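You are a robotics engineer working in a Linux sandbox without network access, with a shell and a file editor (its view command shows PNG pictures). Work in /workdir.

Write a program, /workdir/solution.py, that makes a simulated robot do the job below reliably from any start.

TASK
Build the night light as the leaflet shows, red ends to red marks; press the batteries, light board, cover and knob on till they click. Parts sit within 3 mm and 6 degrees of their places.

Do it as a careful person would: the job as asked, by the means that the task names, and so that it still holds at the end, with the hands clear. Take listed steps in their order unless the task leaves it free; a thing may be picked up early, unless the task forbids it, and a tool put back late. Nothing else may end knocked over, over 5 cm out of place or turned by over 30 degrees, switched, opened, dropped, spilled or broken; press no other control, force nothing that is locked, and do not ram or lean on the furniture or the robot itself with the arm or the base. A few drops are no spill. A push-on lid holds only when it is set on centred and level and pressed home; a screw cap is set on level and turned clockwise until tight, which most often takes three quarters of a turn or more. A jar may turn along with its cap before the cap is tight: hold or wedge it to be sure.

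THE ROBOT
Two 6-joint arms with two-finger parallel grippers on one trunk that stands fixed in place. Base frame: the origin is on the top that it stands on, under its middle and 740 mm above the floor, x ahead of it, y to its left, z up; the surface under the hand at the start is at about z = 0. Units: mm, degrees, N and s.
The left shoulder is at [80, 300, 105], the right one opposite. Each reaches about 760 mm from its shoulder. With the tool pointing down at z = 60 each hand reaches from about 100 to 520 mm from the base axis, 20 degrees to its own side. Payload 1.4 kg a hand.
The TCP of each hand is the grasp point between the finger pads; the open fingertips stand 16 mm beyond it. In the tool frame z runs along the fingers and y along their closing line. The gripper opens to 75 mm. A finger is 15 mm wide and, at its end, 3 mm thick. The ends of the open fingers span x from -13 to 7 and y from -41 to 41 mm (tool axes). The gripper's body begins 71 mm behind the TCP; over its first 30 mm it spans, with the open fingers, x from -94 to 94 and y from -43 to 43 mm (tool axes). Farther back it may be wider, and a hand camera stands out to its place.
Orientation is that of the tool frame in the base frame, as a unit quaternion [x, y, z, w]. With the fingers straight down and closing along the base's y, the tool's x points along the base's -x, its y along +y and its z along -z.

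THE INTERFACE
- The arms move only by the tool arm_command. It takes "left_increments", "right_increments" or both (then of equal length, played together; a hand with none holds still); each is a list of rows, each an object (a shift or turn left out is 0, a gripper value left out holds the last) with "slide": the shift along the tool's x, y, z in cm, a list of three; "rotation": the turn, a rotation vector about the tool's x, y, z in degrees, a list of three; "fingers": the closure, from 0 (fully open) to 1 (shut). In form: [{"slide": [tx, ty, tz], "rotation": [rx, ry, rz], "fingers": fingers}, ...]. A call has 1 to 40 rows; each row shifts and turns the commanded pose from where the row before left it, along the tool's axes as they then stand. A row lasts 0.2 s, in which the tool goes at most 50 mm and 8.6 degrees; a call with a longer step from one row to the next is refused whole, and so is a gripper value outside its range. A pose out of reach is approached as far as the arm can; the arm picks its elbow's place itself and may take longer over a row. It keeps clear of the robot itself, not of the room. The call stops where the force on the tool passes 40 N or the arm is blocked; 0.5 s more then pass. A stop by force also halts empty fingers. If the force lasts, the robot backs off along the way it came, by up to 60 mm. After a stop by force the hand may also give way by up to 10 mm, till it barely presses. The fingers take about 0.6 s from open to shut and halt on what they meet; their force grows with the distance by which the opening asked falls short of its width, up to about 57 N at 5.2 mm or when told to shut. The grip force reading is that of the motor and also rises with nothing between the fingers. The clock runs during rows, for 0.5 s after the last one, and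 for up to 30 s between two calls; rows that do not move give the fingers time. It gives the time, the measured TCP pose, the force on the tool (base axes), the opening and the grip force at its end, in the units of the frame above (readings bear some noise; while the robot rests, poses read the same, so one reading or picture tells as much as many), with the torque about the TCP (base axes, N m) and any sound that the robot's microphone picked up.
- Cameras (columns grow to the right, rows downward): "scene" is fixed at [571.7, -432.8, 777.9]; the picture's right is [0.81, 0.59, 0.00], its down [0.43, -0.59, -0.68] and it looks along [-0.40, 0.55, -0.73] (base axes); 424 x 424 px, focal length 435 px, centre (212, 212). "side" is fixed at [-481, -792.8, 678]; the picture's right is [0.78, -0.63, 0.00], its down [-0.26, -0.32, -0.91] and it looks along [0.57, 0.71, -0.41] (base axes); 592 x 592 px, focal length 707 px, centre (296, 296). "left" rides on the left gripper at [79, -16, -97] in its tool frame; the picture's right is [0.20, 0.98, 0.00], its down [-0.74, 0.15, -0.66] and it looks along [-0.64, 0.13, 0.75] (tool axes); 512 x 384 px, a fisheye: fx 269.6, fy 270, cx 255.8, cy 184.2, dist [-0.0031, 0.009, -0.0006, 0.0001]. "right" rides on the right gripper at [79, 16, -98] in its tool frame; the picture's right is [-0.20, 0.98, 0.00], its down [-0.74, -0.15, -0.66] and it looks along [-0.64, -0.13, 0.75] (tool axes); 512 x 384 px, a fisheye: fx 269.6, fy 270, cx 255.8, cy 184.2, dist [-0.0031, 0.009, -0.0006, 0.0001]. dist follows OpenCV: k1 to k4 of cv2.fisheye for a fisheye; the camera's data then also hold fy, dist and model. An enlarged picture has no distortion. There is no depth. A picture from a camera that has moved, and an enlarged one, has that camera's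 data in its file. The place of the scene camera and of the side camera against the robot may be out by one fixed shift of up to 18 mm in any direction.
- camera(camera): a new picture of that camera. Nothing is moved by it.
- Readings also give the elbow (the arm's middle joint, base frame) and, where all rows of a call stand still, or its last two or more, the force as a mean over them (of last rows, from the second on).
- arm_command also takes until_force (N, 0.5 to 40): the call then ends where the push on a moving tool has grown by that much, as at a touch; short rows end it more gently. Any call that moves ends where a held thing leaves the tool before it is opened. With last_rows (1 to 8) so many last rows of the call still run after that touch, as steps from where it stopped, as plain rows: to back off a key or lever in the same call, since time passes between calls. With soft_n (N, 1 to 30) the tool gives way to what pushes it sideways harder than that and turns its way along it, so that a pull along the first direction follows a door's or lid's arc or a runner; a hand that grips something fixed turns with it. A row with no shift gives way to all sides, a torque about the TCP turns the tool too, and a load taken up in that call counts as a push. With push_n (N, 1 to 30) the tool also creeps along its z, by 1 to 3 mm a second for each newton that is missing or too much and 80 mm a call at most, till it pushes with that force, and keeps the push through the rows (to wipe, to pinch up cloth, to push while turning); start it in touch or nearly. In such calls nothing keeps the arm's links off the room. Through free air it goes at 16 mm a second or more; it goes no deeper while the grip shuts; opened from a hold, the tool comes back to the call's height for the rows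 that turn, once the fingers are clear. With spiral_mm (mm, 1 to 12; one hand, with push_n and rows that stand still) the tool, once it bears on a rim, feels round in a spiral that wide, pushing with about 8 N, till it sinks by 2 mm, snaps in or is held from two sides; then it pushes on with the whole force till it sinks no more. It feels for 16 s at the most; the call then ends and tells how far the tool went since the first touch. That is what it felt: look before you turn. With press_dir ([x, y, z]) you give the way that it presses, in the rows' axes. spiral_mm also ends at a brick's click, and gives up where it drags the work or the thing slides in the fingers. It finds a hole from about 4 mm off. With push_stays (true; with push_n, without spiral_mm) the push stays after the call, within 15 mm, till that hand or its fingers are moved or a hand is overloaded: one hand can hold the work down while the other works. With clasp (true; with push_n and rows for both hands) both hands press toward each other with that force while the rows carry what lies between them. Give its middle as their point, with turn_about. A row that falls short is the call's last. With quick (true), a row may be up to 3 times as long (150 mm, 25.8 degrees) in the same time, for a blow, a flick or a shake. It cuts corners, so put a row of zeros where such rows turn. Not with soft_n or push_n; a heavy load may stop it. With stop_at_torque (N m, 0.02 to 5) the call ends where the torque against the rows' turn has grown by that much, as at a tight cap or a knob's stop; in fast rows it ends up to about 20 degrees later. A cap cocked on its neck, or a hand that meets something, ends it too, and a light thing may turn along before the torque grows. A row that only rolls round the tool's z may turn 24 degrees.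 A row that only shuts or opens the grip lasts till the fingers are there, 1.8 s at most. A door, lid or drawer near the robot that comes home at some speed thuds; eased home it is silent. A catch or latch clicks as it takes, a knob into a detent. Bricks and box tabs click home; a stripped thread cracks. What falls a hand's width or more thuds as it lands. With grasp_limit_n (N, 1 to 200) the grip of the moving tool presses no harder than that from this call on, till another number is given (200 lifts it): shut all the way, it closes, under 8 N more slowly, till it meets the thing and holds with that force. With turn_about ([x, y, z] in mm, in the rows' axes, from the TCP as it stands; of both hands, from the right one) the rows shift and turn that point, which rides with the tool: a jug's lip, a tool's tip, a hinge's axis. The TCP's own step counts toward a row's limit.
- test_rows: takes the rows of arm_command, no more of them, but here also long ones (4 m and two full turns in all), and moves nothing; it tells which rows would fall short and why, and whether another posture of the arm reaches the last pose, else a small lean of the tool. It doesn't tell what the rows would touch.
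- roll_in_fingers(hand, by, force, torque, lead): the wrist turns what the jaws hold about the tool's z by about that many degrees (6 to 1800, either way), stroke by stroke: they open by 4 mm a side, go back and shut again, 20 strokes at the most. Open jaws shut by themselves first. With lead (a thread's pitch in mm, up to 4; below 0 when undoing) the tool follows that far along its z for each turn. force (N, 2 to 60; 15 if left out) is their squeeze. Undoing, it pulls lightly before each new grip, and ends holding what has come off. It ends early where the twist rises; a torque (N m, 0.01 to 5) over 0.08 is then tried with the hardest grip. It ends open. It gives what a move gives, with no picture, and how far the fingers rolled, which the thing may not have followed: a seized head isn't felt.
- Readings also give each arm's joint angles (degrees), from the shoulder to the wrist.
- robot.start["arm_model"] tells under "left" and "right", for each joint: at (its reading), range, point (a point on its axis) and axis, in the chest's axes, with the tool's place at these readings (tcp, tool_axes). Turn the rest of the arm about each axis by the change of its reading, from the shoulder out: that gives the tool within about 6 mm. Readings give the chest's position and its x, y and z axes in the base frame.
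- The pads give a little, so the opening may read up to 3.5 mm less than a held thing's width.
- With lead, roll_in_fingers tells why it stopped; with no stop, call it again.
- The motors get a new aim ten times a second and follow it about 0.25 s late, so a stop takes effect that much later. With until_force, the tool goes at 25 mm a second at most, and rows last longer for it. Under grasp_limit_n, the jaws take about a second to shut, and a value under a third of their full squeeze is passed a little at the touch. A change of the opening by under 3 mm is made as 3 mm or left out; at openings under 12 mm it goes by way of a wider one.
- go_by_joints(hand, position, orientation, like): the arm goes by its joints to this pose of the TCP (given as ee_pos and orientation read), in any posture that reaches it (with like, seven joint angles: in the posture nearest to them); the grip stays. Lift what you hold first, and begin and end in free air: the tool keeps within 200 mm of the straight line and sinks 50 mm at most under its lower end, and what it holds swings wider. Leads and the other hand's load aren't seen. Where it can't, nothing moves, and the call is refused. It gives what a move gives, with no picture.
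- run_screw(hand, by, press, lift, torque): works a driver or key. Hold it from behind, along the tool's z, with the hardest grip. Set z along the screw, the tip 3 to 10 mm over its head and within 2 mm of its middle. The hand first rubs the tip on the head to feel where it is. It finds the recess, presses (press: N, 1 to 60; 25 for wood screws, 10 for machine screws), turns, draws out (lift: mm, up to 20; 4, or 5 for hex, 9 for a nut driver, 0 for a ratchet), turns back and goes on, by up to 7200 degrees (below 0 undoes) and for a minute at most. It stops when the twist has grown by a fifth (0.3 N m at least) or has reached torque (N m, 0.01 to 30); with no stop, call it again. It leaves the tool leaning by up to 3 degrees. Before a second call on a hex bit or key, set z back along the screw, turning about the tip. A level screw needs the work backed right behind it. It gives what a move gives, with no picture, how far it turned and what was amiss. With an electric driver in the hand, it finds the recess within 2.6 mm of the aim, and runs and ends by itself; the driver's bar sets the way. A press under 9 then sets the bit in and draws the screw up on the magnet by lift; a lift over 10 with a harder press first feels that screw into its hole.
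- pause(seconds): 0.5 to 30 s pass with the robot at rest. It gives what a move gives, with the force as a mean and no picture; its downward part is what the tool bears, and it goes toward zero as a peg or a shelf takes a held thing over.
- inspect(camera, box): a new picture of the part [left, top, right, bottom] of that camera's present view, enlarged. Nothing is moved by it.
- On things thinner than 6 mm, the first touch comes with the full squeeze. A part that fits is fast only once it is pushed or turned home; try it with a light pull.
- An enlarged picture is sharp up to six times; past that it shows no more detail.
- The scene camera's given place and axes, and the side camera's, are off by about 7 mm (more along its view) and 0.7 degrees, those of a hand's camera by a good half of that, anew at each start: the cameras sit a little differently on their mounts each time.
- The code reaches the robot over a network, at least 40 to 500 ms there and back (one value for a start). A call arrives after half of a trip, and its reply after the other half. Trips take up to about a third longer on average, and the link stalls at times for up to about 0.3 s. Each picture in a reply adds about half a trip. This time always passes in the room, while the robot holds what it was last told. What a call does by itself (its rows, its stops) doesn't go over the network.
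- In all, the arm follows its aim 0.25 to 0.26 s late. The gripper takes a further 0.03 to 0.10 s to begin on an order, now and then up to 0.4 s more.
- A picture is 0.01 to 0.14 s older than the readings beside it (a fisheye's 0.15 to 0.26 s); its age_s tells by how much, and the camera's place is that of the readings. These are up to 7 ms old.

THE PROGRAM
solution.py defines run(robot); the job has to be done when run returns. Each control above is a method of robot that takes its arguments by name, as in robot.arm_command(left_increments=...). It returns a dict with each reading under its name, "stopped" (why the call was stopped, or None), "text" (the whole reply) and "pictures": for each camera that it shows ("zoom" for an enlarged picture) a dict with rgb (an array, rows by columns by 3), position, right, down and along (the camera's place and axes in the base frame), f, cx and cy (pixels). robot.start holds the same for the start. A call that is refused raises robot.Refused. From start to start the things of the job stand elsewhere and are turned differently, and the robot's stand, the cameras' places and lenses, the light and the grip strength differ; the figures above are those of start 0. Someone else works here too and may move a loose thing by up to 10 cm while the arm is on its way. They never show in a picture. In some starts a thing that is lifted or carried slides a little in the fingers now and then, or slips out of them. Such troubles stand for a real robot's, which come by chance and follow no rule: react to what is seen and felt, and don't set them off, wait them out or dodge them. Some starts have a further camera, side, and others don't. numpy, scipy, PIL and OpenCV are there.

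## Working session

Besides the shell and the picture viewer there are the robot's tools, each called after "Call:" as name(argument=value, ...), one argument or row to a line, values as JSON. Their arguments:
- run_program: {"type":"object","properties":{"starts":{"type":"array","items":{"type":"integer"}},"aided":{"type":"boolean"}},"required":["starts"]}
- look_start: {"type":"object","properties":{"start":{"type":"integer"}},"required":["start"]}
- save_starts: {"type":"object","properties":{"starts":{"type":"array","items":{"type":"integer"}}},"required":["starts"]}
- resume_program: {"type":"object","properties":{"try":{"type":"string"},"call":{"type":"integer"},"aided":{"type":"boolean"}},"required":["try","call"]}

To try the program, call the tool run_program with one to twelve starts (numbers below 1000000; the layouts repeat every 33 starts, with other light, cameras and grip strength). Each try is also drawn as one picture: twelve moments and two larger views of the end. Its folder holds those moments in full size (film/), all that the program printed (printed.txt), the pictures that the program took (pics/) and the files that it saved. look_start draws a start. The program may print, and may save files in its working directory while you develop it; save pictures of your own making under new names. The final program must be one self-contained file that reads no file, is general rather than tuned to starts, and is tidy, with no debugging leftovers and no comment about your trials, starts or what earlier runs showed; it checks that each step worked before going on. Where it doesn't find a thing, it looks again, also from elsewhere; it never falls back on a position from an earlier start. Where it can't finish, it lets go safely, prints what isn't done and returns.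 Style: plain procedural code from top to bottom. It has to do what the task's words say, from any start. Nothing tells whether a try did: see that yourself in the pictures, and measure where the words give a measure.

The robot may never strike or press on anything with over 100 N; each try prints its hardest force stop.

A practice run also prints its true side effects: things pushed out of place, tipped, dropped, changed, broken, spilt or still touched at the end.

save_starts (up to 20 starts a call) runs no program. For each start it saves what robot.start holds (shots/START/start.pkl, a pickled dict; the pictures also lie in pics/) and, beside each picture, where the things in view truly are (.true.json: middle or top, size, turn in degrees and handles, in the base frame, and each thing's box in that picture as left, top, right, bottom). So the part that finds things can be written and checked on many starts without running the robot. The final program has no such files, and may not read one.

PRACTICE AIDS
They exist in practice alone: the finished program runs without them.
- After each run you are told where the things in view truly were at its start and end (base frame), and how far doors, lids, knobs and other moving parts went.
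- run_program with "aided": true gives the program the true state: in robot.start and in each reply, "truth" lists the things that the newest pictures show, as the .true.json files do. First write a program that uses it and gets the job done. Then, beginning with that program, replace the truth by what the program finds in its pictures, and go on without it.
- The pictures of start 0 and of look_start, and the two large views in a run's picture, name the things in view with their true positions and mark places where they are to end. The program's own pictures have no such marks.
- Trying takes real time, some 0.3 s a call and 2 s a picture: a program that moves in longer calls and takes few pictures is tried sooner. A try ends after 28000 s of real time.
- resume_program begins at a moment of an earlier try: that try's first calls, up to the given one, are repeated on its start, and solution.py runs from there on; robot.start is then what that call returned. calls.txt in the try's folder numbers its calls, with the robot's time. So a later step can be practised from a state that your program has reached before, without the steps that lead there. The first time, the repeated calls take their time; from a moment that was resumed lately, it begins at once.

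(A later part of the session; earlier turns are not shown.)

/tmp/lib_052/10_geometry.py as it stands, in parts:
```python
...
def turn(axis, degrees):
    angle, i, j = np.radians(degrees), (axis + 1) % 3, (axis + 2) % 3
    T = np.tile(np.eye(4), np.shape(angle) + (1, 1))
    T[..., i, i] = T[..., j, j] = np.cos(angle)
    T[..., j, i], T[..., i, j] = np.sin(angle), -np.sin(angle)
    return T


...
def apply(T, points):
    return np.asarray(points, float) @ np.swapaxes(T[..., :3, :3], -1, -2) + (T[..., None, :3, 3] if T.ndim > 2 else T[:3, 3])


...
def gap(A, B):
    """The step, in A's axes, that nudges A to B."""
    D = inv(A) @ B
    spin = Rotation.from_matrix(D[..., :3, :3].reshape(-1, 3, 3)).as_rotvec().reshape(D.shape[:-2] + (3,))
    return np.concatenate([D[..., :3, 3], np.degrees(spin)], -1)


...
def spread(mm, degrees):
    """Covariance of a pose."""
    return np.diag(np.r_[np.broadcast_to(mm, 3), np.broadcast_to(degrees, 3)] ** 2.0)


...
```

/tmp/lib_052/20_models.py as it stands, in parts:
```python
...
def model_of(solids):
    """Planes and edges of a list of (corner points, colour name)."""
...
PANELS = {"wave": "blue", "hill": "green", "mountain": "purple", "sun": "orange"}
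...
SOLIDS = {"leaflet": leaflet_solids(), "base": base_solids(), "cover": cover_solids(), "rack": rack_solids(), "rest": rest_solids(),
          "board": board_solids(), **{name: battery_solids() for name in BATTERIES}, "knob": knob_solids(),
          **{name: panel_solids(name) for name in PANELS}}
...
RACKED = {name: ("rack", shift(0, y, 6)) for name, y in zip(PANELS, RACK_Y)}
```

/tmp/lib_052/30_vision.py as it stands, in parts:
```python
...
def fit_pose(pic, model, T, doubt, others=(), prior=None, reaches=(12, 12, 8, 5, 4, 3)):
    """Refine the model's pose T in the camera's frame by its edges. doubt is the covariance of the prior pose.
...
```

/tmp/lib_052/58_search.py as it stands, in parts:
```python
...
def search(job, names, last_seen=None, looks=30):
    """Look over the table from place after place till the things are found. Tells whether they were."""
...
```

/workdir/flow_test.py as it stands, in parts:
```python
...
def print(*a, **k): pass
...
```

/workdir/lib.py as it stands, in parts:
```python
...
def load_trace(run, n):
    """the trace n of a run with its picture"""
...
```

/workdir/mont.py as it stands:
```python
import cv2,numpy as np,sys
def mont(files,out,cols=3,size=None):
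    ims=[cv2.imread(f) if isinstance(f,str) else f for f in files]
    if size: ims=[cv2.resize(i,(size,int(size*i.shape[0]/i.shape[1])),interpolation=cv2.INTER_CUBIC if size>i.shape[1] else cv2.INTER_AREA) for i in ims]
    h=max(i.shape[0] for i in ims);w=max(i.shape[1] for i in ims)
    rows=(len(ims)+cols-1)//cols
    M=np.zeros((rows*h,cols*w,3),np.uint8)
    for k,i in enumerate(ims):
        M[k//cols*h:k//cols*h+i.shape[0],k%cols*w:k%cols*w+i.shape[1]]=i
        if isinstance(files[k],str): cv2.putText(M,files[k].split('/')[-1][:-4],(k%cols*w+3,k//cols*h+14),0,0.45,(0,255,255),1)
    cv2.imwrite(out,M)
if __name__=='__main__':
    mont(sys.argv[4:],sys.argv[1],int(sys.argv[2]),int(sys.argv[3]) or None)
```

```bash
cd /workdir && cat lib/30_vision.py; cat lib.py; cat devlib/wrap.py
```

```text
# ---------------------------------------------------------------- pictures

def log_colour(rgb):
    v = np.log(np.asarray(rgb, np.float32) + 6.0)
    return np.stack([v[..., 0] - v[..., 1], v[..., 2] - v[..., 1], v.mean(-1)], -1)


def table_tone(rgb):
    """Tone of the grey table: the commonest near-neutral colour among the brighter pixels."""
    f = log_colour(cv2.GaussianBlur(rgb, (0, 0), 1.5)[::3, ::3]).reshape(-1, 3)
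    f = f[(np.hypot(f[:, 0] - 0.05, f[:, 1] + 0.05) < 0.27) & (f[:, 2] > 4.3)]
    if len(f) < 100:
        return np.array([0.03, -0.03, 5.0], np.float32)
    tone = np.median(f, 0)
    for _ in range(3):
        near = f[np.hypot(f[:, 0] - tone[0], f[:, 1] - tone[1]) < 0.06]
        tone = np.median(near, 0) if len(near) else tone
    return tone


def prepare(picture, usual=None):
    """A picture with its colours put relative to the table's; usual is the tone that this camera mostly shows."""
    pic = dict(picture)
    rgb = np.ascontiguousarray(picture["rgb"])
    tone = table_tone(rgb)
    if usual is not None and (length(tone[:2] - usual[:2]) > 0.06 or abs(tone[2] - usual[2]) > 0.35):
        tone = usual
    smooth = cv2.GaussianBlur(rgb.astype(np.float32), (0, 0), 0.7)
    pic["tone"] = tone
    pic["feature"] = log_colour(smooth) - tone
    pic["balanced"] = smooth * np.exp(-np.array([tone[0], 0, tone[1]], np.float32) - tone[2])
    pic["size"], pic["open"] = np.array(rgb.shape[1::-1]), np.ones(rgb.shape[:2], np.float32)
    pic["camera"] = pose(np.array([picture["right"], picture["down"], picture["along"]]).T, picture["position"])
    return pic


def project(pic, P):
    """Pixel of points given in the camera's frame."""
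    P = np.asarray(P, float)
    if pic.get("model") == "fisheye":
        r = np.hypot(P[..., 0], P[..., 1]) + 1e-9
        a = np.arctan2(r, P[..., 2])
        k = a * np.polyval(np.r_[pic["dist"][::-1], 1.0], np.minimum(a * a, 2.0)) / r
    else:
        k = 1.0 / np.maximum(P[..., 2], 1e-3)
    return np.stack([pic["cx"] + pic["f"] * k * P[..., 0], pic["cy"] + pic.get("fy", pic["f"]) * k * P[..., 1]], -1) - 0.5


def rays(pic, uv):
    """Unit directions of pixels in the camera's frame."""
    m = (np.asarray(uv, float) + 0.5 - [pic["cx"], pic["cy"]]) / [pic["f"], pic.get("fy", pic["f"])]
    if pic.get("model") == "fisheye":
        r = np.hypot(m[..., 0], m[..., 1]) + 1e-9
        a = r
        for _ in range(3):
            a = r / np.polyval(np.r_[pic["dist"][::-1], 1.0], a * a)
        return np.concatenate([m * (np.sin(a) / r)[..., None], np.cos(a)[..., None]], -1)
    d = np.concatenate([m, np.ones(m.shape[:-1] + (1,))], -1)
    return d / length(d)[..., None]


def inside(pic, uv, border=0.0):
    return np.all((uv >= border) & (uv <= pic["size"] - 1 - border), -1)


def sample(image, uv):
    uv = uv.astype(np.float32)
    return cv2.remap(image, uv[..., 0], uv[..., 1], cv2.INTER_LINEAR, borderMode=cv2.BORDER_REPLICATE)


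def likeness(feature, colour):
    """From 0 to 1: how much these pixels look like the colour with this number."""
    a, b, light = feature[..., 0], feature[..., 1], feature[..., 2]
    ra, rb, _, width = TONES[colour]
    strength, name = np.hypot(a, b), NAMES[colour]
    if width:
        off = np.degrees(np.arctan2(a * rb - b * ra, a * ra + b * rb))
        like = ramp(strength / np.hypot(ra, rb), 0.2, 0.6) * np.exp(-0.5 * (off / width) ** 2)
        return like * ramp(strength, 1.05, 0.8) if name in ("wood", "brown") else like
    grey = ramp(strength, 0.3, 0.15)
    if name == "dark":
        return grey * ramp(light, -0.3, -0.9)
    if name == "shade":
        return ramp(light, -0.3, -0.9)
    if name in ("white", "paper"):
        return grey * ramp(light, -0.5, 0.15)
    return grey * ramp(light, -1.1, -0.6)


def colour_map(pic, colour, blur):
    key = ("map", colour, blur)
    if key not in pic:
        pic[key] = cv2.GaussianBlur(likeness(pic["feature"], colour).astype(np.float32), (0, 0), blur)
    return pic[key]


# ---------------------------------------------------------------- fitting a shape to a picture

def cast_rays(model, T, directions):
    """Distance to the model at pose T (camera frame) along each ray, and the solid that is met (-1: none)."""
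    back = inv(T)
    planes = model["planes"]
    toward = (directions @ back[:3, :3].T).astype(np.float32) @ planes[:, :3].T
    toward[toward == 0] = 1e-9
    t = -(planes[:, :3] @ back[:3, 3].astype(np.float32) + planes[:, 3]) / toward
    enter = np.maximum.reduceat(np.where(toward < 0, t, -np.inf), model["first"], axis=1)
    leave = np.minimum.reduceat(np.where(toward > 0, t, np.inf), model["first"], axis=1)
    enter[(enter > leave) | (enter < 0)] = np.inf
    distance = enter.min(1)
    return distance, np.where(np.isfinite(distance), enter.argmin(1), -1)


def colours_along(scene, directions):
    """Distance, model number and colour that each ray meets first in a list of (model, pose)."""
    distance = np.full(len(directions), np.inf)
    which, colour = np.full(len(directions), -1), np.zeros(len(directions), int)
    for n, (model, T) in enumerate(scene):
        d, solid = cast_rays(model, T, directions)
        nearer = d < distance
        distance[nearer], which[nearer], colour[nearer] = d[nearer], n, model["colour"][solid[nearer]]
    return distance, which, colour


def outline_samples(pic, model, T, others, spacing=7.0):
    """Points on the visible edges where the model's colour changes, with both colours and the edge's normal."""
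    eye = inv(T)[:3, 3]
    A, B = model["points"][model["ends"]].transpose(1, 0, 2)
    facing = np.einsum("ijk,ik->ij", model["normals"], eye - A) > 0
    ahead = (apply(T, A)[:, 2] > 20) & (apply(T, B)[:, 2] > 20)
    edge = np.flatnonzero((facing[:, 0] != facing[:, 1]) & ahead)
    pixels = length(project(pic, apply(T, A[edge])) - project(pic, apply(T, B[edge])))
    count = np.where(pixels > 2.5, np.clip(np.round(pixels / spacing), 1, 120), 0).astype(int)
    edge = np.repeat(edge, count)
    t = (np.arange(len(edge)) - np.repeat(np.cumsum(count) - count, count) + 0.5) / np.repeat(count, count)
    P = A[edge] + t[:, None] * (B - A)[edge]
    uv = project(pic, apply(T, P))
    keep = inside(pic, uv, 4)
    edge, t, P, uv = edge[keep], t[keep], P[keep], uv[keep]
    way = project(pic, apply(T, P + 1e-3 * (B - A)[edge])) - uv
    normal = way[:, ::-1] * [1, -1] / (length(way)[:, None] + 1e-12)
    outward = model["normals"][edge].sum(1)
    normal *= np.sign(np.sum((project(pic, apply(T, P + 0.01 * outward)) - uv) * normal, 1))[:, None]
    probes = rays(pic, uv[None] + np.array([-2.2, -0.3, 0.3, 2.2])[:, None, None] * normal).reshape(-1, 3)
    distance, which, colour = (v.reshape(4, -1) for v in colours_along([(model, T)] + list(others), probes))
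    own, depth = model["colour"][model["owner"][edge]], length(apply(T, P))
    keep = (which[1] == 0) & (colour[0] == own) & (colour[1] == own) & (colour[2] != own) & (colour[2] == colour[3])
    keep &= (distance[1] > depth - 4.0) & (distance[2] > depth - 1.5) & (distance[3] > depth - 4.0)
    for side in (-7.0, 7.0):
        keep &= colours_along(others, rays(pic, uv + side * normal))[0] > depth - 2.0
    return {"edge": edge[keep], "t": t[keep], "P": P[keep], "normal": normal[keep], "own": own[keep], "beyond": colour[2][keep]}


def find_edges(pic, samples, uv, reach):
    """Offset along each sample's normal to the best edge between its two colours, and how sure that is."""
    steps = np.arange(-reach - 3, reach + 4.0)
    line = uv[:, None] + steps[None, :, None] * samples["normal"][:, None]
    across = samples["normal"][:, None, ::-1] * [1.2, -1.2]
    rgb, feature = (sum(sample(pic[k], line + s * across) for s in (-1, 0, 1)) / 3 for k in ("balanced", "feature"))
    signal, score = np.zeros(line.shape[:2]), np.zeros((len(uv), len(steps) - 4))
    for own, beyond in set(zip(samples["own"], samples["beyond"])):
        m = (samples["own"] == own) & (samples["beyond"] == beyond)
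        tinted = [(c, sign) for c, sign in ((own, 1), (beyond, -1)) if TONES[c, 3]]
        brighter = np.sign(TONES[own, 2] - TONES[beyond, 2])
        if not tinted or "shade" in (NAMES[own], NAMES[beyond]) or (NAMES[own], NAMES[beyond]) == ("dark", "wood"):
            signal[m] = brighter * rgb[m].mean(-1)
            light = brighter * feature[m][..., 2]
            score[m] = ramp(light[:, :-4] - light[:, 4:], 0.05, 0.4)
            if NAMES[own] == "dark" and not tinted:
                score[m] *= ramp(np.hypot(feature[m][:, :-4, 0], feature[m][:, :-4, 1]), 0.45, 0.25)
            continue
        hue = CHROMA[own] - CHROMA[beyond]
        signal[m] = rgb[m] @ (hue / length(hue))
        for c, sign in tinted:
            like = sign * likeness(feature[m], c)
            score[m] += ramp(like[:, :-4] - like[:, 4:], 0.05, 0.5) / len(tinted)
        if NAMES[own] in PANELS.values():
            vivid = np.maximum(rgb[m] @ CHROMA[own], 1e-3)
            paler = ramp(vivid[:, 4:] / vivid[:, :-4], 0.8, 0.5) * likeness(feature[m][:, :-4], own)
            score[m] = np.maximum(score[m], 0.6 * paler)
    slope = signal[:, 1:-3] - signal[:, 3:-1]
    left, mid, right = slope[:, :-2], slope[:, 1:-1], slope[:, 2:]
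    peak = (mid >= left) & (mid > right) & (mid > 0.01)
    offset = steps[3:-3] + np.where(peak, 0.5 * (left - right) / np.minimum(left - 2 * mid + right, -1e-9), 0)
    sure = peak * score[:, 1:-1] * np.sqrt(np.maximum(mid, 0) / (mid.max(1, keepdims=True).clip(1e-6)))
    sure *= inside(pic, line[:, 3:-3], 2)
    best = (sure * np.exp(-0.5 * (offset / (0.7 * reach)) ** 2)).argmax(1)
    rows = np.arange(len(uv))
    return offset[rows, best], sure[rows, best]


def edge_slopes(pic, T, P, normal):
    """Pixels of the points, and how they move along their normals with each part of a nudge."""
    C = apply(T, P)
    uv = project(pic, C)
    g = np.stack([np.sum((project(pic, C + 0.01 * axis) - uv) * normal, 1) / 0.01 for axis in T[:3, :3].T], 1)
    return uv, np.hstack([g, np.radians(np.cross(P, g))])


def fit_pose(pic, model, T, doubt, others=(), prior=None, reaches=(12, 12, 8, 5, 4, 3)):
    """Refine the model's pose T in the camera's frame by its edges. doubt is the covariance of the prior pose.

    Gives the pose, its covariance, the share of its edge points that were found, and their number; also the step
    from there to the pose that the edges alone tell, with its covariance (noise)."""
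    prior = T if prior is None else prior
    known, close = inv(doubt), max(1.5, 0.3 * pic["f"] / length(T[:3, 3]))
    for n, reach in enumerate(reaches):
        if n % 2 == 0:
            samples = outline_samples(pic, model, T, others)
        if len(samples["P"]) < 8:
            return {"pose": prior, "doubt": doubt, "share": 0.0, "count": 0}
        uv, J = edge_slopes(pic, T, samples["P"], samples["normal"])
        offset, sure = find_edges(pic, samples, uv, reach)
        step, pull = np.zeros(6), gap(T, prior)
        for scale in (reach, 0.6 * reach, max(0.4 * reach, close), max(0.4 * reach, close)):
            weight = sure * np.maximum(1 - ((offset - J @ step) / (1.5 * scale)) ** 2, 0) ** 2
            weight *= min(1.0, 80.0 / (weight.sum() + 1e-9))
            total = known + J.T @ (weight[:, None] * J)
            step = np.linalg.solve(total, known @ pull + J.T @ (weight * offset))
        T = T @ nudge(step)
        found = (sure > 0.2) & (np.abs(offset - J @ step) < close)
    noise = inv(total - known + 1e-5 * np.eye(6))
    return {"pose": T, "doubt": inv(total), "share": float(found.mean()), "count": int(found.sum()),
            "step": noise @ J.T @ (weight * (offset - J @ step)), "noise": noise}


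def match_colours(pic, model, T, others, reach):
    """Slide the model's coloured patches over the picture by up to reach pixels: best score and moved pose."""
    uv = project(pic, apply(T, model["points"]))
    low, high = uv.min(0), uv.max(0)
    rim = 0.15 * max(high - low)
    low, high = np.maximum(low - rim, -reach), np.minimum(high + rim, pic["size"] + reach)
    if (high - low).min() < 4:
        return 0.0, T
    cell = max(1.0, np.sqrt(np.prod(high - low) / 1500))
    grid = np.stack(np.meshgrid(np.arange(low[0], high[0], cell), np.arange(low[1], high[1], cell)), -1)
    _, solid = cast_rays(model, T, rays(pic, grid).reshape(-1, 3))
    label = np.where(solid >= 0, model["colour"][solid], -1).reshape(grid.shape[:2])
    n = int(np.ceil(reach / cell))
    wide = np.stack(np.meshgrid(*(low[k] + cell * np.arange(-n, label.shape[1 - k] + n) for k in (0, 1))), -1)
    behind = colours_along(others, rays(pic, wide).reshape(-1, 3))[0] > length(apply(T, model["points"])).min()
    seen = (inside(pic, wide) & behind.reshape(wide.shape[:2])).astype(np.float32)
    score, shares = np.zeros((2 * n + 1, 2 * n + 1)), 0.0
    for colour in np.unique(label[label >= 0]):
        area = (label == colour).astype(np.float32)
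        ring = cv2.dilate(area, np.ones((7, 7))) - area
        like = sample(colour_map(pic, colour, round(0.5 * cell + 0.5)), wide) * seen
        means = [cv2.matchTemplate(like, m, cv2.TM_CCORR) / (cv2.matchTemplate(seen, m, cv2.TM_CCORR) + 0.25 * m.sum() + 1)
                 for m in (area, ring)]
        share = min(area.sum(), 25.0) * (1.0 if TONES[colour, 3] or NAMES[colour] == "dark" else 0.3)
        score += 1.25 * share * (means[0] - means[1])
        shares += share
    if not shares:
        return 0.0, T
    v, u = np.unravel_index(score.argmax(), score.shape)
    middle = (low + high) / 2
    a, b = rays(pic, middle), rays(pic, middle + cell * np.array([u - n, v - n]))
    return float(score.max() / shares), nudge(np.r_[0, 0, 0, np.degrees(np.cross(a, b))]) @ T


import json, glob, pickle, os, sys, time
for _f in sorted(glob.glob('/workdir/lib/*.py')): exec(compile(open(_f).read(), _f, 'exec'))
from mont import mont
np.set_printoptions(precision=2, suppress=True, linewidth=220)
TRUE = {'lamp base': 'base', 'slotted cover': 'cover', 'panel rack': 'rack', 'light board': 'board', 'battery': 'first battery', 'battery2': 'second battery', 'dimmer knob': 'knob', 'battery rest': 'rest', 'leaflet': 'leaflet', **{p + ' panel': p for p in PANELS}}
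def true_pose(t):
    return shift(*t['centre'][:2], t['foot_top_z'][0] + (7.1 if t['name'] == 'battery' else 0)) @ turn(Z, t['yaw'])
def layout(s):
    th = {}
    for f in sorted(glob.glob(f'/workdir/shots/{s % 33}/pics/*.true.json')):
        for t in json.load(open(f))['things']:
            k = t['name']
            if k == 'battery' and 'battery' in th and np.hypot(*(np.array(th['battery']['centre']) - t['centre'])[:2]) > 10: k = 'battery2'
            th[k] = t
    return {TRUE[k]: true_pose(t) for k, t in th.items()}
def SAY(job, *a, only=True): print(*a) if only else None
def TRACE(*a): pass
def KEEP(*a): pass
def load_job(run, tag):
    L = pickle.load(open(f'/workdir/runs/{run}/log.pkl', 'rb'))
    key = [k for k in L['jobs'] if tag == k[0] or tag == k[1]][0]
    job = {'goals': dict(PLACES), **pickle.loads(L['jobs'][key])}
    for arm in job['arms'].values(): arm.setdefault('tried', [])
    return job, L
_LOGS = {}
def load_trace(run, n):
    """the trace n of a run with its picture"""
    if run not in _LOGS: _LOGS[run] = pickle.load(open(f'/workdir/runs/{run}/log.pkl', 'rb'))
    L = _LOGS[run]
    t = [t for t in L['traces'] if t['n'] == n][0]
    k = sum(e[0] == 'inspect' for e in L['log'][:t['call'] + 1])
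    f = sorted(glob.glob(f'/workdir/runs/{run}/pics/*_zoom.png'), key=lambda f: int(os.path.basename(f).split('_')[0]))[k - 1]
    hand = L['log'][t['call']][1]['camera']
    p = dict(L['log'][t['call']][2]['pictures']['zoom'], rgb=cv2.imread(f)[..., ::-1])
    pic = prepare(p, t['tone'])
    pic['hand'] = model_of(hand_solids(t['opening'][hand])), inv(t['mount'][hand])
    others = [pic['hand'] if k == 'hand' else (MODELS[k], P) for k, P in t['others']]
    return t, pic, others, hand
def overlay(pic, model, poses, others):
    im = cv2.cvtColor(np.ascontiguousarray(pic['rgb']), cv2.COLOR_RGB2BGR)
    for T, c in poses:
        s = outline_samples(pic, model, T, others, 6.0)
        for u, v in project(pic, apply(T, s['P'])): cv2.circle(im, (int(round(u * 8)), int(round(v * 8))), 6, c, -1, cv2.LINE_AA, 3)
    return im


# ---------------------------------------------------------------- development wrapper
import pickle, time, traceback, sys
np.set_printoptions(precision=1, suppress=True, linewidth=200)
TRUE = {'lamp base': 'base', 'slotted cover': 'cover', 'panel rack': 'rack', 'light board': 'board', 'battery': 'first battery', 'dimmer knob': 'knob', 'battery rest': 'rest', 'leaflet': 'leaflet', **{p + ' panel': p for p in PANELS}}
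SAID = open('said.txt', 'w')
DEV = {'n': 0, 'traces': []}
def true_pose(t):
    return shift(*t['centre'][:2], t['foot_top_z'][0] + (7.1 if t['name'] == 'battery' else 0)) @ turn(Z, t['yaw'])
class Logged:
    def __init__(self, robot):
        self.r = robot; self.log = []; self.start = robot.start; self.Refused = robot.Refused; self.calls = 0; self.last = robot.start
        self.log.append(('start', {}, self.strip(robot.start), 0))
    def strip(self, r):
        d = {k: v for k, v in r.items() if k != 'pictures'}
        d['pictures'] = {k: {a: b for a, b in p.items() if a != 'rgb'} for k, p in r.get('pictures', {}).items()}
        return d
    def __getattr__(self, name):
        f = getattr(self.r, name)
        def call(**kw):
            t = time.time()
            r = f(**kw)
            self.calls += 1; self.last = r
            self.log.append((name, kw, self.strip(r), time.time() - t))
            return r
        return call
def SAY(job, *a, only=True):
    if not only: return
    r = job['robot']
    t = [e[2]['time_s'] for e in r.log[-8:] if 'time_s' in e[2]]
    print('[%d %.0fs]' % (r.calls, t[-1] if t else -1), *a, file=SAID, flush=True)
def overlay(pic, model, poses, others):
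    im = cv2.cvtColor(np.ascontiguousarray(pic['rgb']), cv2.COLOR_RGB2BGR)
    for T, c in poses:
        try:
            s = outline_samples(pic, model, T, others, 6.0)
            for u, v in project(pic, apply(T, s['P'])): cv2.circle(im, (int(round(u * 8)), int(round(v * 8))), 6, c, -1, cv2.LINE_AA, 3)
        except Exception: pass
    return im
def TRACE(job, tag, model, pic, T, fit, others, label):
    DEV['n'] += 1
    SAY(job, '  #%d %s %s share %.2f n %d odd %.0f moved' % (DEV['n'], tag, label, fit['share'], fit['count'], fit.get('oddness', -1)), gap(T, fit['pose']))
    im = overlay(pic, model, [(T, (255, 0, 255)), (fit['pose'], (0, 255, 0))], others)
    cv2.putText(im, '%d %s %s %.2f' % (DEV['n'], tag, label, fit['share']), (4, 16), 0, 0.55, (0, 255, 255), 2)
    cv2.imwrite('t%03d.jpg' % DEV['n'], im, [cv2.IMWRITE_JPEG_QUALITY, 80])
    DEV['traces'].append({'n': DEV['n'], 'call': job['robot'].calls, 'tag': tag, 'name': label, 'T': T, 'fit': fit, 'q': {h: a['q'] for h, a in job['arms'].items()},
                          'mount': {h: a['mount'] for h, a in job['arms'].items()}, 'tone': pic['tone'],
                          'others': [(next((k for k, m in MODELS.items() if m is o), 'hand'), P) for o, P in others],
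                          'opening': {h: a['opening'] for h, a in job['arms'].items()}})
def KEEP(job, tag):
    DEV.setdefault('jobs', {})[(job['robot'].calls, tag)] = pickle.dumps({k: ({h: {a: ({x: y for x, y in b.items() if isinstance(x, str) and x not in ('rgb', 'feature', 'balanced')} if a == 'lens' else b) for a, b in arm.items()} for h, arm in v.items()} if k == 'arms' else v) for k, v in job.items() if k not in ('robot', 'fixed')})
real_run = run
def run(robot):
    r = Logged(robot); t = time.process_time()
    try:
        real_run(r)
    except Exception:
        traceback.print_exc(file=sys.stdout)
    finally:
        print('calls', r.calls, 'cpu %.0f' % (time.process_time() - t))
        pickle.dump({'log': r.log, **DEV}, open('log.pkl', 'wb'))
```

```bash
cd /workdir && cat lib/58_search.py lib/90_run.py
```

```text
# ---------------------------------------------------------------- finding things

# What gives a thing away from afar: the colours of a patch, its middle in the thing's frame, and its size.
MARKS = {"base": (("dark",), (0, 0, 16), 32), "cover": (("wood",), (0, 0, 32), 32), "rack": (("brown",), (0, 0, 10), 32),
         "rest": (("brown",), (0, 0, 3), 20), **{name: (("cell",), (-7, 0, 0), 6) for name in BATTERIES},
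         "board": (("red",), (-33, 0, 14), 6), "knob": (("dark",), (0, 0, 10), 7)}
GROUND = box(np.arange(-160, 801, 40), np.arange(-840, 841, 40), (0,))
FROM_FOOT = {hand: length(GROUND[:, :2] - FOOT[hand][:2, 3]) for hand in SIDE}


def mark_of(job, name):
    """The rack shows by the panels in it, best by the two in its middle."""
    for panels in (("hill", "mountain"), ("mountain",), ("sun",)):
        if name == "rack" and all(anchor_of(job, panel)[0] == name for panel in panels):
            return [PANELS[panel] for panel in panels], np.mean([apply(RACKED[panel][1], (0, 3, 40)) for panel in panels], 0), 32
    return MARKS[name]


def mask_known(job, hand, pic, without=()):
    """Mark the pixels that show the robot or a known thing, so that nothing is sought there."""
    camera, arm = camera_pose(job, hand), job["arms"][hand]
    uv = np.stack(np.meshgrid(*(np.arange(0, n, 4) + 1.5 for n in pic["size"])), -1)
    directions = rays(pic, uv).reshape(-1, 3)
    scene = [pic["hand"]] + [(BULK[name], inv(camera) @ T) for name, T in thing_poses(job).items() if name not in without]
    scene += [(PLATE, inv(camera) @ FOOT[h] @ shift(z=-105)) for h in SIDE]
    scene += [(BULK[arm["holds"]], inv(arm["mount"]) @ arm["grip"])] if arm["holds"] else []
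    hidden = colours_along(scene, directions)[1] >= 0
    upper, outer = body_balls(job, hand, arm["q"], np.zeros((0, 4)))
    balls = np.vstack([robot_balls(job, hand), upper, outer[2:]])
    centres = apply(inv(camera), balls[:, :3])
    hidden |= (directions @ centres.T > np.sqrt(np.maximum(np.sum(centres ** 2, 1) - (0.85 * balls[:, 3]) ** 2, 0))).any(1)
    hidden |= directions[:, 2] < 0.55
    hidden = cv2.dilate(hidden.reshape(uv.shape[:2]).astype(np.float32), np.ones((3, 3)))
    pic["open"] = 1 - cv2.resize(hidden, pic["rgb"].shape[1::-1], interpolation=cv2.INTER_NEAREST)


def overview(job, hand):
    pic = prepare(job["robot"].camera(camera=hand)["pictures"][hand], job["arms"][hand]["tone"])
    pic["hand"] = model_of(hand_solids(job["arms"][hand]["opening"])), inv(job["arms"][hand]["mount"])
    return pic


def marks_in(job, hand, pic, name):
    """Where the picture shows something like a thing's mark, were the thing standing on the table; clearest first."""
    (colours, middle, size), camera = mark_of(job, name), camera_pose(job, hand)
    cell = max(2.5, size / 4)
    x, y = np.meshgrid(np.arange(-180, 820, cell), np.arange(-860, 860, cell))
    points = np.stack([x, y, 0 * x + height_of(job, name) + middle[2]], -1)
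    uv = project(pic, apply(inv(camera), points))
    seen = inside(pic, uv) * sample(pic["open"], uv)
    like = seen * sample(sum(colour_map(pic, NAMES.index(colour), 1) for colour in colours), uv)
    near, far = (cv2.GaussianBlur(like, (0, 0), k * size / cell) / (cv2.GaussianBlur(seen, (0, 0), k * size / cell) + 0.1) for k in (1, 2.5))
    clear = (near - far) * (length(points - camera[:3, 3]) < 800)
    peaks = (clear == cv2.dilate(clear, np.ones((7, 7)))) & (clear > 0.06)
    return points[peaks][np.argsort(-clear[peaks])]


def match_marks(job, hand, pic, name, points, turns):
    """Try a thing, turned in these ways, with its mark at each point: the best score and the poses in order, best point first."""
    (_, middle, size), camera = mark_of(job, name), camera_pose(job, hand)
    model, others, matched = whole(job, name), in_sight(job, hand, pic, [name]), []
    turns = turns @ shift(*-np.array(middle))
    for point in points:
        reach = (4 + 0.6 * size) * pic["f"] / length(point - camera[:3, 3])
        scores, poses = zip(*(match_colours(pic, model, T, others, reach) for T in inv(camera) @ shift(*point) @ turns))
        lines = apply(np.array(poses), [middle])[:, 0] @ camera[:3, :3].T
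        places = camera[:3, 3] + lines * (point[2] - camera[2, 3]) / lines[:, 2:]
        matched.append((max(scores), (shift(*places.T) @ turns)[np.argsort(scores)[::-1]]))
    return sorted(matched, key=lambda match: -match[0])


def height_of(job, name):
    """How high the origin of a loose thing's frame is over the table."""
    return 7.4 if name in BATTERIES else PLACES[name][1][2, 3] if name == "cover" and "base" in job["fitted"] else 0.0


def lying_doubt(name, mm, degrees, fallen=False):
    """Covariance of a thing that has fallen anyhow, or else lies on the table; even there a battery's end may be propped up."""
    if fallen:
        return spread(mm, (0.2 if name in BATTERIES else degrees, degrees, 0.1 if name == "knob" else degrees))
    if name in BATTERIES:
        return spread((mm, mm, 1.2), (0.2, 3, degrees))
    return spread((mm, mm, 0.3), (0.25, 0.25, 0.1 if name == "knob" else degrees))


def make_out(job, hand, name, guesses, fallen=False):
    """Take a closer look at what may be a thing at one of these poses. Tells whether it is; then it is known from now on."""
    model, back = whole(job, name), inv(camera_pose(job, hand))
    pic = zoom(job, hand, apply(back @ guesses[0], model["points"]), 14)
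    others, fits = in_sight(job, hand, pic, [name]), []
    corners = apply(back @ guesses[0], BULK[name]["points"])
    hidden = colours_along(others, corners / length(corners)[:, None])[0] < length(corners) - 30
    if np.mean(inside(pic, project(pic, corners)) & ~hidden) < (0.5 if name in PANELS else 0.8):
        return False
    for guess in guesses:
        expect(job, name, guess, lying_doubt(name, 8, 6, fallen))
        T, slopes = predict(job, hand, name, job["state"])
        fit = fit_near(pic, model, T, slopes @ job["doubt"] @ slopes.T, others)
        fits.append({**fit, "match": match_colours(pic, model, fit["pose"], others, 2)[0], "guess": guess})
    fit = max(fits, key=lambda fit: fit["share"] * fit["match"])
    expect(job, name, fit["guess"], lying_doubt(name, 60, 30, fallen))
    found = sighted(fit) and (fit["share"] > 0.7 or name == "rack") and fit["match"] > 0.2 and believe(job, hand, name, fit)
    TRACE(job, "found %.2f %s" % (fit["match"], found), model, pic, back @ fit["guess"], fit, others, name)
    if found:
        job["known ground"] = np.vstack([job["known ground"], thing_pose(job, name)[:2, 3]])
    else:
        forget(job, name)
    return found


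def skin_of(name):
    """Points spread evenly over a part's surface, the ways that they face, and their colours."""
    model, found = MODELS[name], []
    low, high = model["points"].min(0), model["points"].max(0)
    counts = np.maximum((high - low) / np.sqrt((high - low) @ np.roll(high - low, 1) / 200), 1).round().astype(int)
    for way in np.vstack([np.eye(3), -np.eye(3)]):
        eye = (low + high) / 2 + 2000 * way
        lines = box(*(np.linspace(a, b, 2 * n + 1)[1::2] for a, b, n in zip(low, high, np.where(way, 1, counts)))) - eye
        lines /= length(lines)[:, None]
        distance, solid = cast_rays(model, shift(*-eye), lines)
        found += [(eye + d * line, way, model["colour"][k]) for d, line, k in zip(distance, lines, solid) if k >= 0]
    return map(np.array, zip(*found))


def spot_fallen(job, hand, pic, name):
    """Poses, however tilted and on top of whatever, at which a part explains what the known things do not; best first."""
    camera, random, corners = camera_pose(job, hand), job["random"], BULK[name]["points"]
    mask_known(job, hand, pic, [other for other in MODELS if other != "leaflet"])
    grid = np.stack(np.meshgrid(*(np.arange(0, n, 2) for n in pic["size"])), -1)
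    depth, _, known = (v.reshape(grid.shape[:2]) for v in colours_along(in_sight(job, hand, pic, [name]), rays(pic, grid).reshape(-1, 3)))
    depth = np.minimum(depth, 2000).astype(np.float32)
    explained = np.max([colour_map(pic, c, 1)[::2, ::2] * cv2.dilate(np.float32(known == c), np.ones((5, 5))) for c in np.unique(known)], 0)
    room, (points, ways, colours) = surroundings(job, hand), skin_of(name)
    room["planes"][room["planes"][:, Z] < -0.9, 3] -= 1000
    kinds, kind = np.unique(np.where(colours == NAMES.index("white"), NAMES.index("metal"), colours), return_inverse=True)
    evidence = np.array([(colour_map(pic, c, 1)[::2, ::2] - explained) * pic["open"][::2, ::2] for c in kinds])

    def scores(poses):
        P = apply(inv(camera) @ poses, points)
        uv, far, ends = project(pic, P), length(P), apply(poses, corners)
        afloat = np.minimum(ends[..., 2], outside(room, ends)).min(1)
        at_rest = ramp(afloat, -22, -2) * ramp(afloat, 80, 3) * np.abs(poses[:, 2, :3]).max(1)
        facing = np.maximum(-np.sum(P * (ways @ np.swapaxes(poses[:, :3, :3], 1, 2) @ camera[:3, :3]), -1), 0) / far
        shown = inside(pic, uv, 2) & (sample(depth, uv / 2) > far - 6)
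        agreement = sample(np.vstack(evidence), uv / 2 + np.outer(kind, (0, len(grid))))
        return np.mean(shown * agreement * facing * (300 / far) ** 2, 1) * at_rest

    weights, count = np.maximum([cv2.blur(layer, (3, 3)) for layer in evidence], 0).astype(float) ** 3, 4000
    if weights.sum() < 4:
        return []
    layers, rows, columns = np.unravel_index(random.choice(weights.size, count, p=weights.ravel() / weights.sum()), weights.shape)
    held = points[np.argmax((kind == layers[:, None]) + random.random((count, len(points))), 1)]
    tilts = random.uniform(0, 1, count) * random.choice((0, 40, 100), count)
    poses = turn(Z, random.uniform(-180, 180, count)) @ turn(X, tilts) @ turn(Z, random.uniform(-180, 180, count))
    poses = poses @ turn(X, 90 * (name in PANELS)) @ shift(*-held.T)
    heights = random.choice((0, 0, 6, 19, 42), count) - apply(poses, corners)[..., 2].min(1)
    lines = rays(pic, grid[rows, columns]) @ camera[:3, :3].T
    poses = shift(*(camera[:3, 3] + lines * ((heights - camera[2, 3]) / np.minimum(lines[:, 2], -0.05))[:, None]).T) @ poses
    first, middle, found = scores(poses), shift(*points.mean(0)), []
    for _ in range(6):
        best = poses[np.argsort(-first)[:4]]
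        first[length(gap(best[0] @ middle, poses @ middle)) < 45] = -1
        for n in range(12):
            steps = nudge(random.normal(0, 1, (150, 6)) * np.repeat((7, 9), 3) * 0.8 ** n)
            best = np.vstack([best[:1], best[random.integers(len(best), size=150)] @ middle @ steps @ inv(middle)])
            best = best[np.argsort(-scores(best))[:8]]
        found.append((scores(best)[0], best[0]))
    SAY(job, '  fallen', name, [(round(float(s), 3), T[:3, 3].round()) for s, T in found])
    return [T for score, T in sorted(found, key=lambda match: -match[0]) if score > 0.01]


def see_fallen(job, hand, pic, name):
    """Find a fallen part in a hand's picture, and make sure of its pose from elsewhere."""
    ends = np.eye(4), shift(z=17) @ turn(X, 180) if name == "knob" else turn(Z, 180)
    guesses = [T @ end for T in spot_fallen(job, hand, pic, name) for end in ends]
    if guesses and make_out(job, hand, name, guesses, True):
        if not any(look_at(job, hand, name) for _ in range(2)):
            forget(job, name)


def see_standing(job, hand, pic, name):
    """Find a thing on the table in a hand's picture. Gives how well each spot of the ground shows, and how much it looks like it."""
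    mask_known(job, hand, pic, ["rest"])
    local, size = apply(inv(camera_pose(job, hand)), GROUND), 10 + MARKS[name][2]
    uv = project(pic, local)
    shown = inside(pic, uv, size) * sample(cv2.erode(pic["open"], np.ones((size, size))), uv[None])[0]
    hints = np.zeros(len(GROUND))
    count, yaws, near_by = (12, [0], [0]) if name == "knob" else (4, np.arange(0, 360, 15), (0, -12, 12, 180, 168, 192))
    for score, poses in match_marks(job, hand, pic, name, marks_in(job, hand, pic, name)[:count], turn(Z, yaws))[:2]:
        SAY(job, '  mark', name, poses[0][:2, 3], '%.2f' % score)
        if score > 0.09 and make_out(job, hand, name, poses[0] @ turn(Z, near_by)):
            break
        hints = np.maximum(hints, ramp(score, 0.1, 0.7) * around(poses[0][:3, 3], 60))
    return shown * ramp(length(local), 800, 500), hints


def see_leaflet(job, hand, pic):
    """Find the leaflet in a hand's picture, or make its place more certain."""
    mask_known(job, hand, pic, ["leaflet"])
    camera = camera_pose(job, hand)
    if "leaflet" in job["anchors"]:
        T, score = refine_leaflet(pic, inv(camera) @ thing_pose(job, "leaflet"), 18.0, 5.0, job["random"])
    else:
        T, score = spot_leaflet(pic, camera, job["random"])
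    SAY(job, '  leaflet', hand, '%.2f' % score, (camera @ T)[:3, 3])
    if score < 0.65:
        return False
    if "leaflet" not in job["anchors"]:
        place_leaflet(job, camera @ T)
    return believe(job, hand, "leaflet", {"pose": T, "step": np.zeros(6), "noise": spread(6, 1.5)})


def place_leaflet(job, T):
    expect(job, "leaflet", shift(*T[:2, 3]) @ turn(Z, np.degrees(np.arctan2(T[1, 0], T[0, 0]))), lying_doubt("leaflet", 25, 4))
    job["known ground"] = np.vstack([job["known ground"], T[:2, 3]])


def find_leaflet(job):
    """Try the fixed cameras for the leaflet."""
    for camera in ("scene", "side"):
        if camera in job["robot"].start["pictures"] and "leaflet" not in job["anchors"]:
            pic = prepare(job["robot"].camera(camera=camera)["pictures"][camera])
            T, score = spot_leaflet(pic, pic["camera"], job["random"])
            SAY(job, '  leaflet', camera, '%.2f' % score, (pic["camera"] @ T)[:3, 3])
            if score > 0.65:
                place_leaflet(job, pic["camera"] @ T)


def around(spot, radius):
    return np.exp(-0.5 * (length(GROUND[:, :2] - spot[:2]) / radius) ** 2)


def likely_ground(job):
    """Weights for where things may lie: within reach, and in front of the leaflet."""
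    weights = ramp(np.minimum(*FROM_FOOT.values()), 760, 450) * ramp(GROUND[:, 0], -200, 100)
    if "leaflet" in job["anchors"]:
        leaflet = thing_pose(job, "leaflet")
        x, y, _ = apply(inv(leaflet), GROUND).T
        weights *= (0.03 + around(apply(leaflet, (0, -330, 0)), 280)) * ((np.abs(x) > 220) | (y < -110))
    return weights + 1e-6


def search(job, names, last_seen=None, looks=30):
    """Look over the table from place after place till the things are found. Tells whether they were."""
    weights = {name: likely_ground(job) * (1 if last_seen is None else 0.003 + around(last_seen, 80)) for name in names}
    lures = dict.fromkeys(names, 1)
    for _ in range(looks):
        missing = [name for name in names if name not in job["anchors"]]
        if not missing:
            break
        wanted = sum(lures[name] * weights[name] / np.sum(lures[name] * weights[name]) for name in missing)
        hand = max(SIDE, key=lambda h: wanted @ ramp(FROM_FOOT[h], 750, 300) * job["random"].uniform(0.6, 1))
        park(job, OTHER[hand])
        aimed = choose_view(job, hand, GROUND, wanted, 400 if last_seen is None else 300)
        if aimed is None:
            continue
        renew_left_over(job, hand)
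        pic = overview(job, hand)
        for name in missing:
            weights[name] *= 1 - 0.4 * aimed
            if name == "leaflet":
                see_leaflet(job, hand, pic)
            elif name in MARKS:
                shown, hints = see_standing(job, hand, pic, name)
                weights[name] *= 1 - 0.8 * shown
                lures[name] = np.maximum(lures[name], 1 + 7 * hints)
            if name in PLACES and name in job["last seen"] and name not in job["anchors"]:
                see_fallen(job, hand, pic, name)
    return all(name in job["anchors"] for name in names)


def look_at(job, hand, name, distance=230):
    """Go to another place from which the hand's camera shows a known thing, and observe it."""
    points, eye = MODELS[name]["points"], camera_pose(job, hand)[:3, 3]
    corners = apply(thing_pose(job, name), box(*zip(points.min(0), points.max(0))))

    def favour(eyes):
        return ramp(length(eyes - eye), 40, 140) * (0.02 + unhidden(job, name, eyes) ** 2)

    if choose_view(job, hand, corners, np.ones(8), distance, favour) is None:
        return False
    if name == "leaflet":
        renew_left_over(job, hand)
        return see_leaflet(job, hand, overview(job, hand))
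    return observe(job, hand, name)


def nearer_hand(T):
    return "left" if T[1, 3] > 0 else "right"


def survey(job):
    """Find all the things on the table."""
    find_leaflet(job)
    if not search(job, ["leaflet"]):
        raise Trouble("the leaflet was not found")
    search(job, [name for name in MARKS if name != "rest"])
    search(job, ["rest"], looks=4)
    any(look_at(job, nearer_hand(thing_pose(job, "leaflet")), "leaflet", 450) for _ in range(3))


# ---------------------------------------------------------------- the job

def begin(robot):
    """All that the program knows and keeps up to date."""
    job = {"robot": robot, "random": np.random.default_rng(0), "pressed": False, "clicked": False, "last seen": {}, "anchors": {},
           "fitted": dict(RACKED), "goals": dict(PLACES),
           "state": np.zeros(44 + 6 * len(MODELS)), "doubt": np.diag(np.r_[ARM_SPREAD, ARM_SPREAD, np.zeros(6 * len(MODELS))] ** 2),
           "arms": {hand: {"holds": None, "tried": [], "looked from": np.zeros(6)} for hand in SIDE}}
    take_readings(job, robot.start)
    for hand, arm in job["arms"].items():
        lens = prepare(robot.start["pictures"].get(hand) or robot.camera(camera=hand)["pictures"][hand])
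        arm.update(aim=arm["q"], droop=np.zeros(6), lens=lens, tone=lens["tone"], mount=inv(arm["read"]) @ lens["camera"])
    job["known ground"] = np.array([T[:2, 3] for hand, arm in job["arms"].items()
                                    for T in (FOOT[hand], FOOT[hand] @ shift(-70, -30 * SIDE[hand]), arm["read"])])
    return job


def raise_hand(job, hand):
    """Up and back, where nothing on the table can be met."""
    arm = job["arms"][hand]
    q = arm["q"]
    outward = turn(Z, q[0]) @ turn(Y, -15) @ turn(Z, -q[0])
    lifted = shift(z=70) @ pose(outward[:3, :3] @ arm["read"][:3, :3], arm["read"][:3, 3])
    if not (glide(job, hand, lifted, 20.0) and swing(job, hand, [np.r_[q[0], PARKED[hand][1:5], q[5]]])):
        raise Trouble("the " + hand + " arm is blocked")


def run(robot):
    job = begin(robot)
    try:
        for hand in SIDE:
            raise_hand(job, hand)
            if not find_mount(job, hand) and park(job, hand):
                find_mount(job, hand)
        survey(job)
        KEEP(job, 'surveyed')
        for name in PLACES:
            fit_part(job, name)
        for _ in range(2):
            amiss = panel_amiss(job)
            if amiss is None:
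                break
            make_room(job, amiss)
            for name in PANELS:
                fit_part(job, name)
    except (Trouble, robot.Refused) as trouble:
        print("Stopped:", trouble)
    for hand, arm in job["arms"].items():
        try:
            if arm["holds"]:
                let_go(job, hand)
            park(job, hand)
        except (Setback, robot.Refused) as setback:
            print("While clearing up:", setback)
    left = [name for name in PLACES if anchor_of(job, name)[0] != anchor_of(job, "base")[0]]
    print("Not fitted: " + ", ".join(left) if left else "The night light is built.")
```

```bash
cd /workdir && cat > lean_test.py <<'EOF'
from lib import *
import re
runs=[os.path.basename(d) for r in sys.argv[1].split(',') for d in sorted(glob.glob(f'runs/{r}_start*'))]
LIM=float(sys.argv[2])
def model_with(leans):
    parts=[('rack',np.eye(4))]+[(p,RACKED[p][1]@turn(X,a)) for p,a in leans.items()]
    return model_of([(apply(place, points), colour) for part, place in parts for points, colour in SOLIDS[part]])
for run in runs:
    left=list(PANELS)
    for line in open(f'runs/{run}/said.txt'):
        m=re.search(r'closed (wave|hill|mountain|sun)',line)
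        if m and m[1] in left: left.remove(m[1])
        m=re.search(r'#(\d+) (observe|UNSEEN) rack share ([\d.]+)',line)
        if not m or float(m[3])>LIM or not left: continue
        t,pic,others,hand=load_trace(run,int(m[1]))
        leans=dict.fromkeys(left,0.0); T=t['fit']['pose']; t0=time.time()
        doubt=spread(3,1)
        for rnd in range(2):
          for p in left:
            fits=[(fit_pose(pic,model_with({**leans,p:a}),t['T'],doubt,others,reaches=(14,10,8,5,4,3)),a) for a in (0,-1,1,-2,2,-3,3,-4,4)]
            f,leans[p]=max(fits,key=lambda x:x[0]['share'])
        print(run,m[1],m[3],'->','%.2f'%f['share'],leans,gap(t['T'],T).round(1),gap(t['T'],f['pose']).round(1),flush=True)
EOF
timeout 560 python3 lean_test.py 052 0.66
```

```text
052_start133 66 0.53 -> 0.91 {'hill': 2, 'mountain': 0, 'sun': 3} [-0.6  1.3 -3.3  0.1 -0.   0.5] [-1.   0.7  1.  -1.6 -0.   0.1]
052_start133 67 0.50 -> 0.77 {'hill': 1, 'mountain': -1, 'sun': 3} [ 1.7  0.2 -2.1 -0.1 -0.1  0.2] [ 0.3  1.5 -0.2 -0.6 -0.2  0.2]
052_start133 69 0.57 -> 0.82 {'hill': 2, 'mountain': 0, 'sun': 3} [ 0.9 -0.3 -3.3 -0.7  0.6 -0.1] [-1.2  0.8  0.2 -1.2  0.2 -0. ]
052_start133 75 0.62 -> 0.89 {'mountain': -3, 'sun': 1} [ 0.5 -8.5  4.   2.  -0.8 -2.4] [-0.2 -8.4  2.6  1.2  0.2 -2. ]
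052_start135 94 0.66 -> 0.72 {'mountain': -1, 'sun': 0} [-1.7 -0.5 -2.1  0.2 -0.2  0.1] [-1.7 -0.7 -2.2  0.8 -0.1 -0.1]
052_start138 69 0.54 -> 0.82 {'mountain': 0, 'sun': 1} [-1.3 -2.5 -6.4 -1.   0.3  0.2] [-0.3 -0.2 -1.  -0.   0.1  0.1]
052_start140 64 0.66 -> 0.91 {'hill': 0, 'mountain': 0, 'sun': 2} [ 1.4  1.6 -0.3 -0.1  0.7 -0.2] [ 1.5  1.9 -0.6  0.2 -0.1  0. ]
052_start140 65 0.65 -> 0.89 {'hill': 0, 'mountain': 0, 'sun': 2} [ 0.3  0.5 -0.3 -0.1  0.7 -0.1] [ 0.5  0.8 -0.7  0.2 -0.3  0.1]
052_start140 72 0.62 -> 0.82 {'mountain': 1, 'sun': 3} [ 1.1 -0.6 -0.5 -0.1  0.2 -0.4] [ 1.1 -0.2 -0.6 -0.6  0.1 -0.6]
052_start143 70 0.62 -> 0.78 {'mountain': 0, 'sun': 1} [ 1.7 -0.1 -1.2 -0.1  0.4  0.2] [ 1.7  0.  -1.3  0.   0.6  0.2]
```

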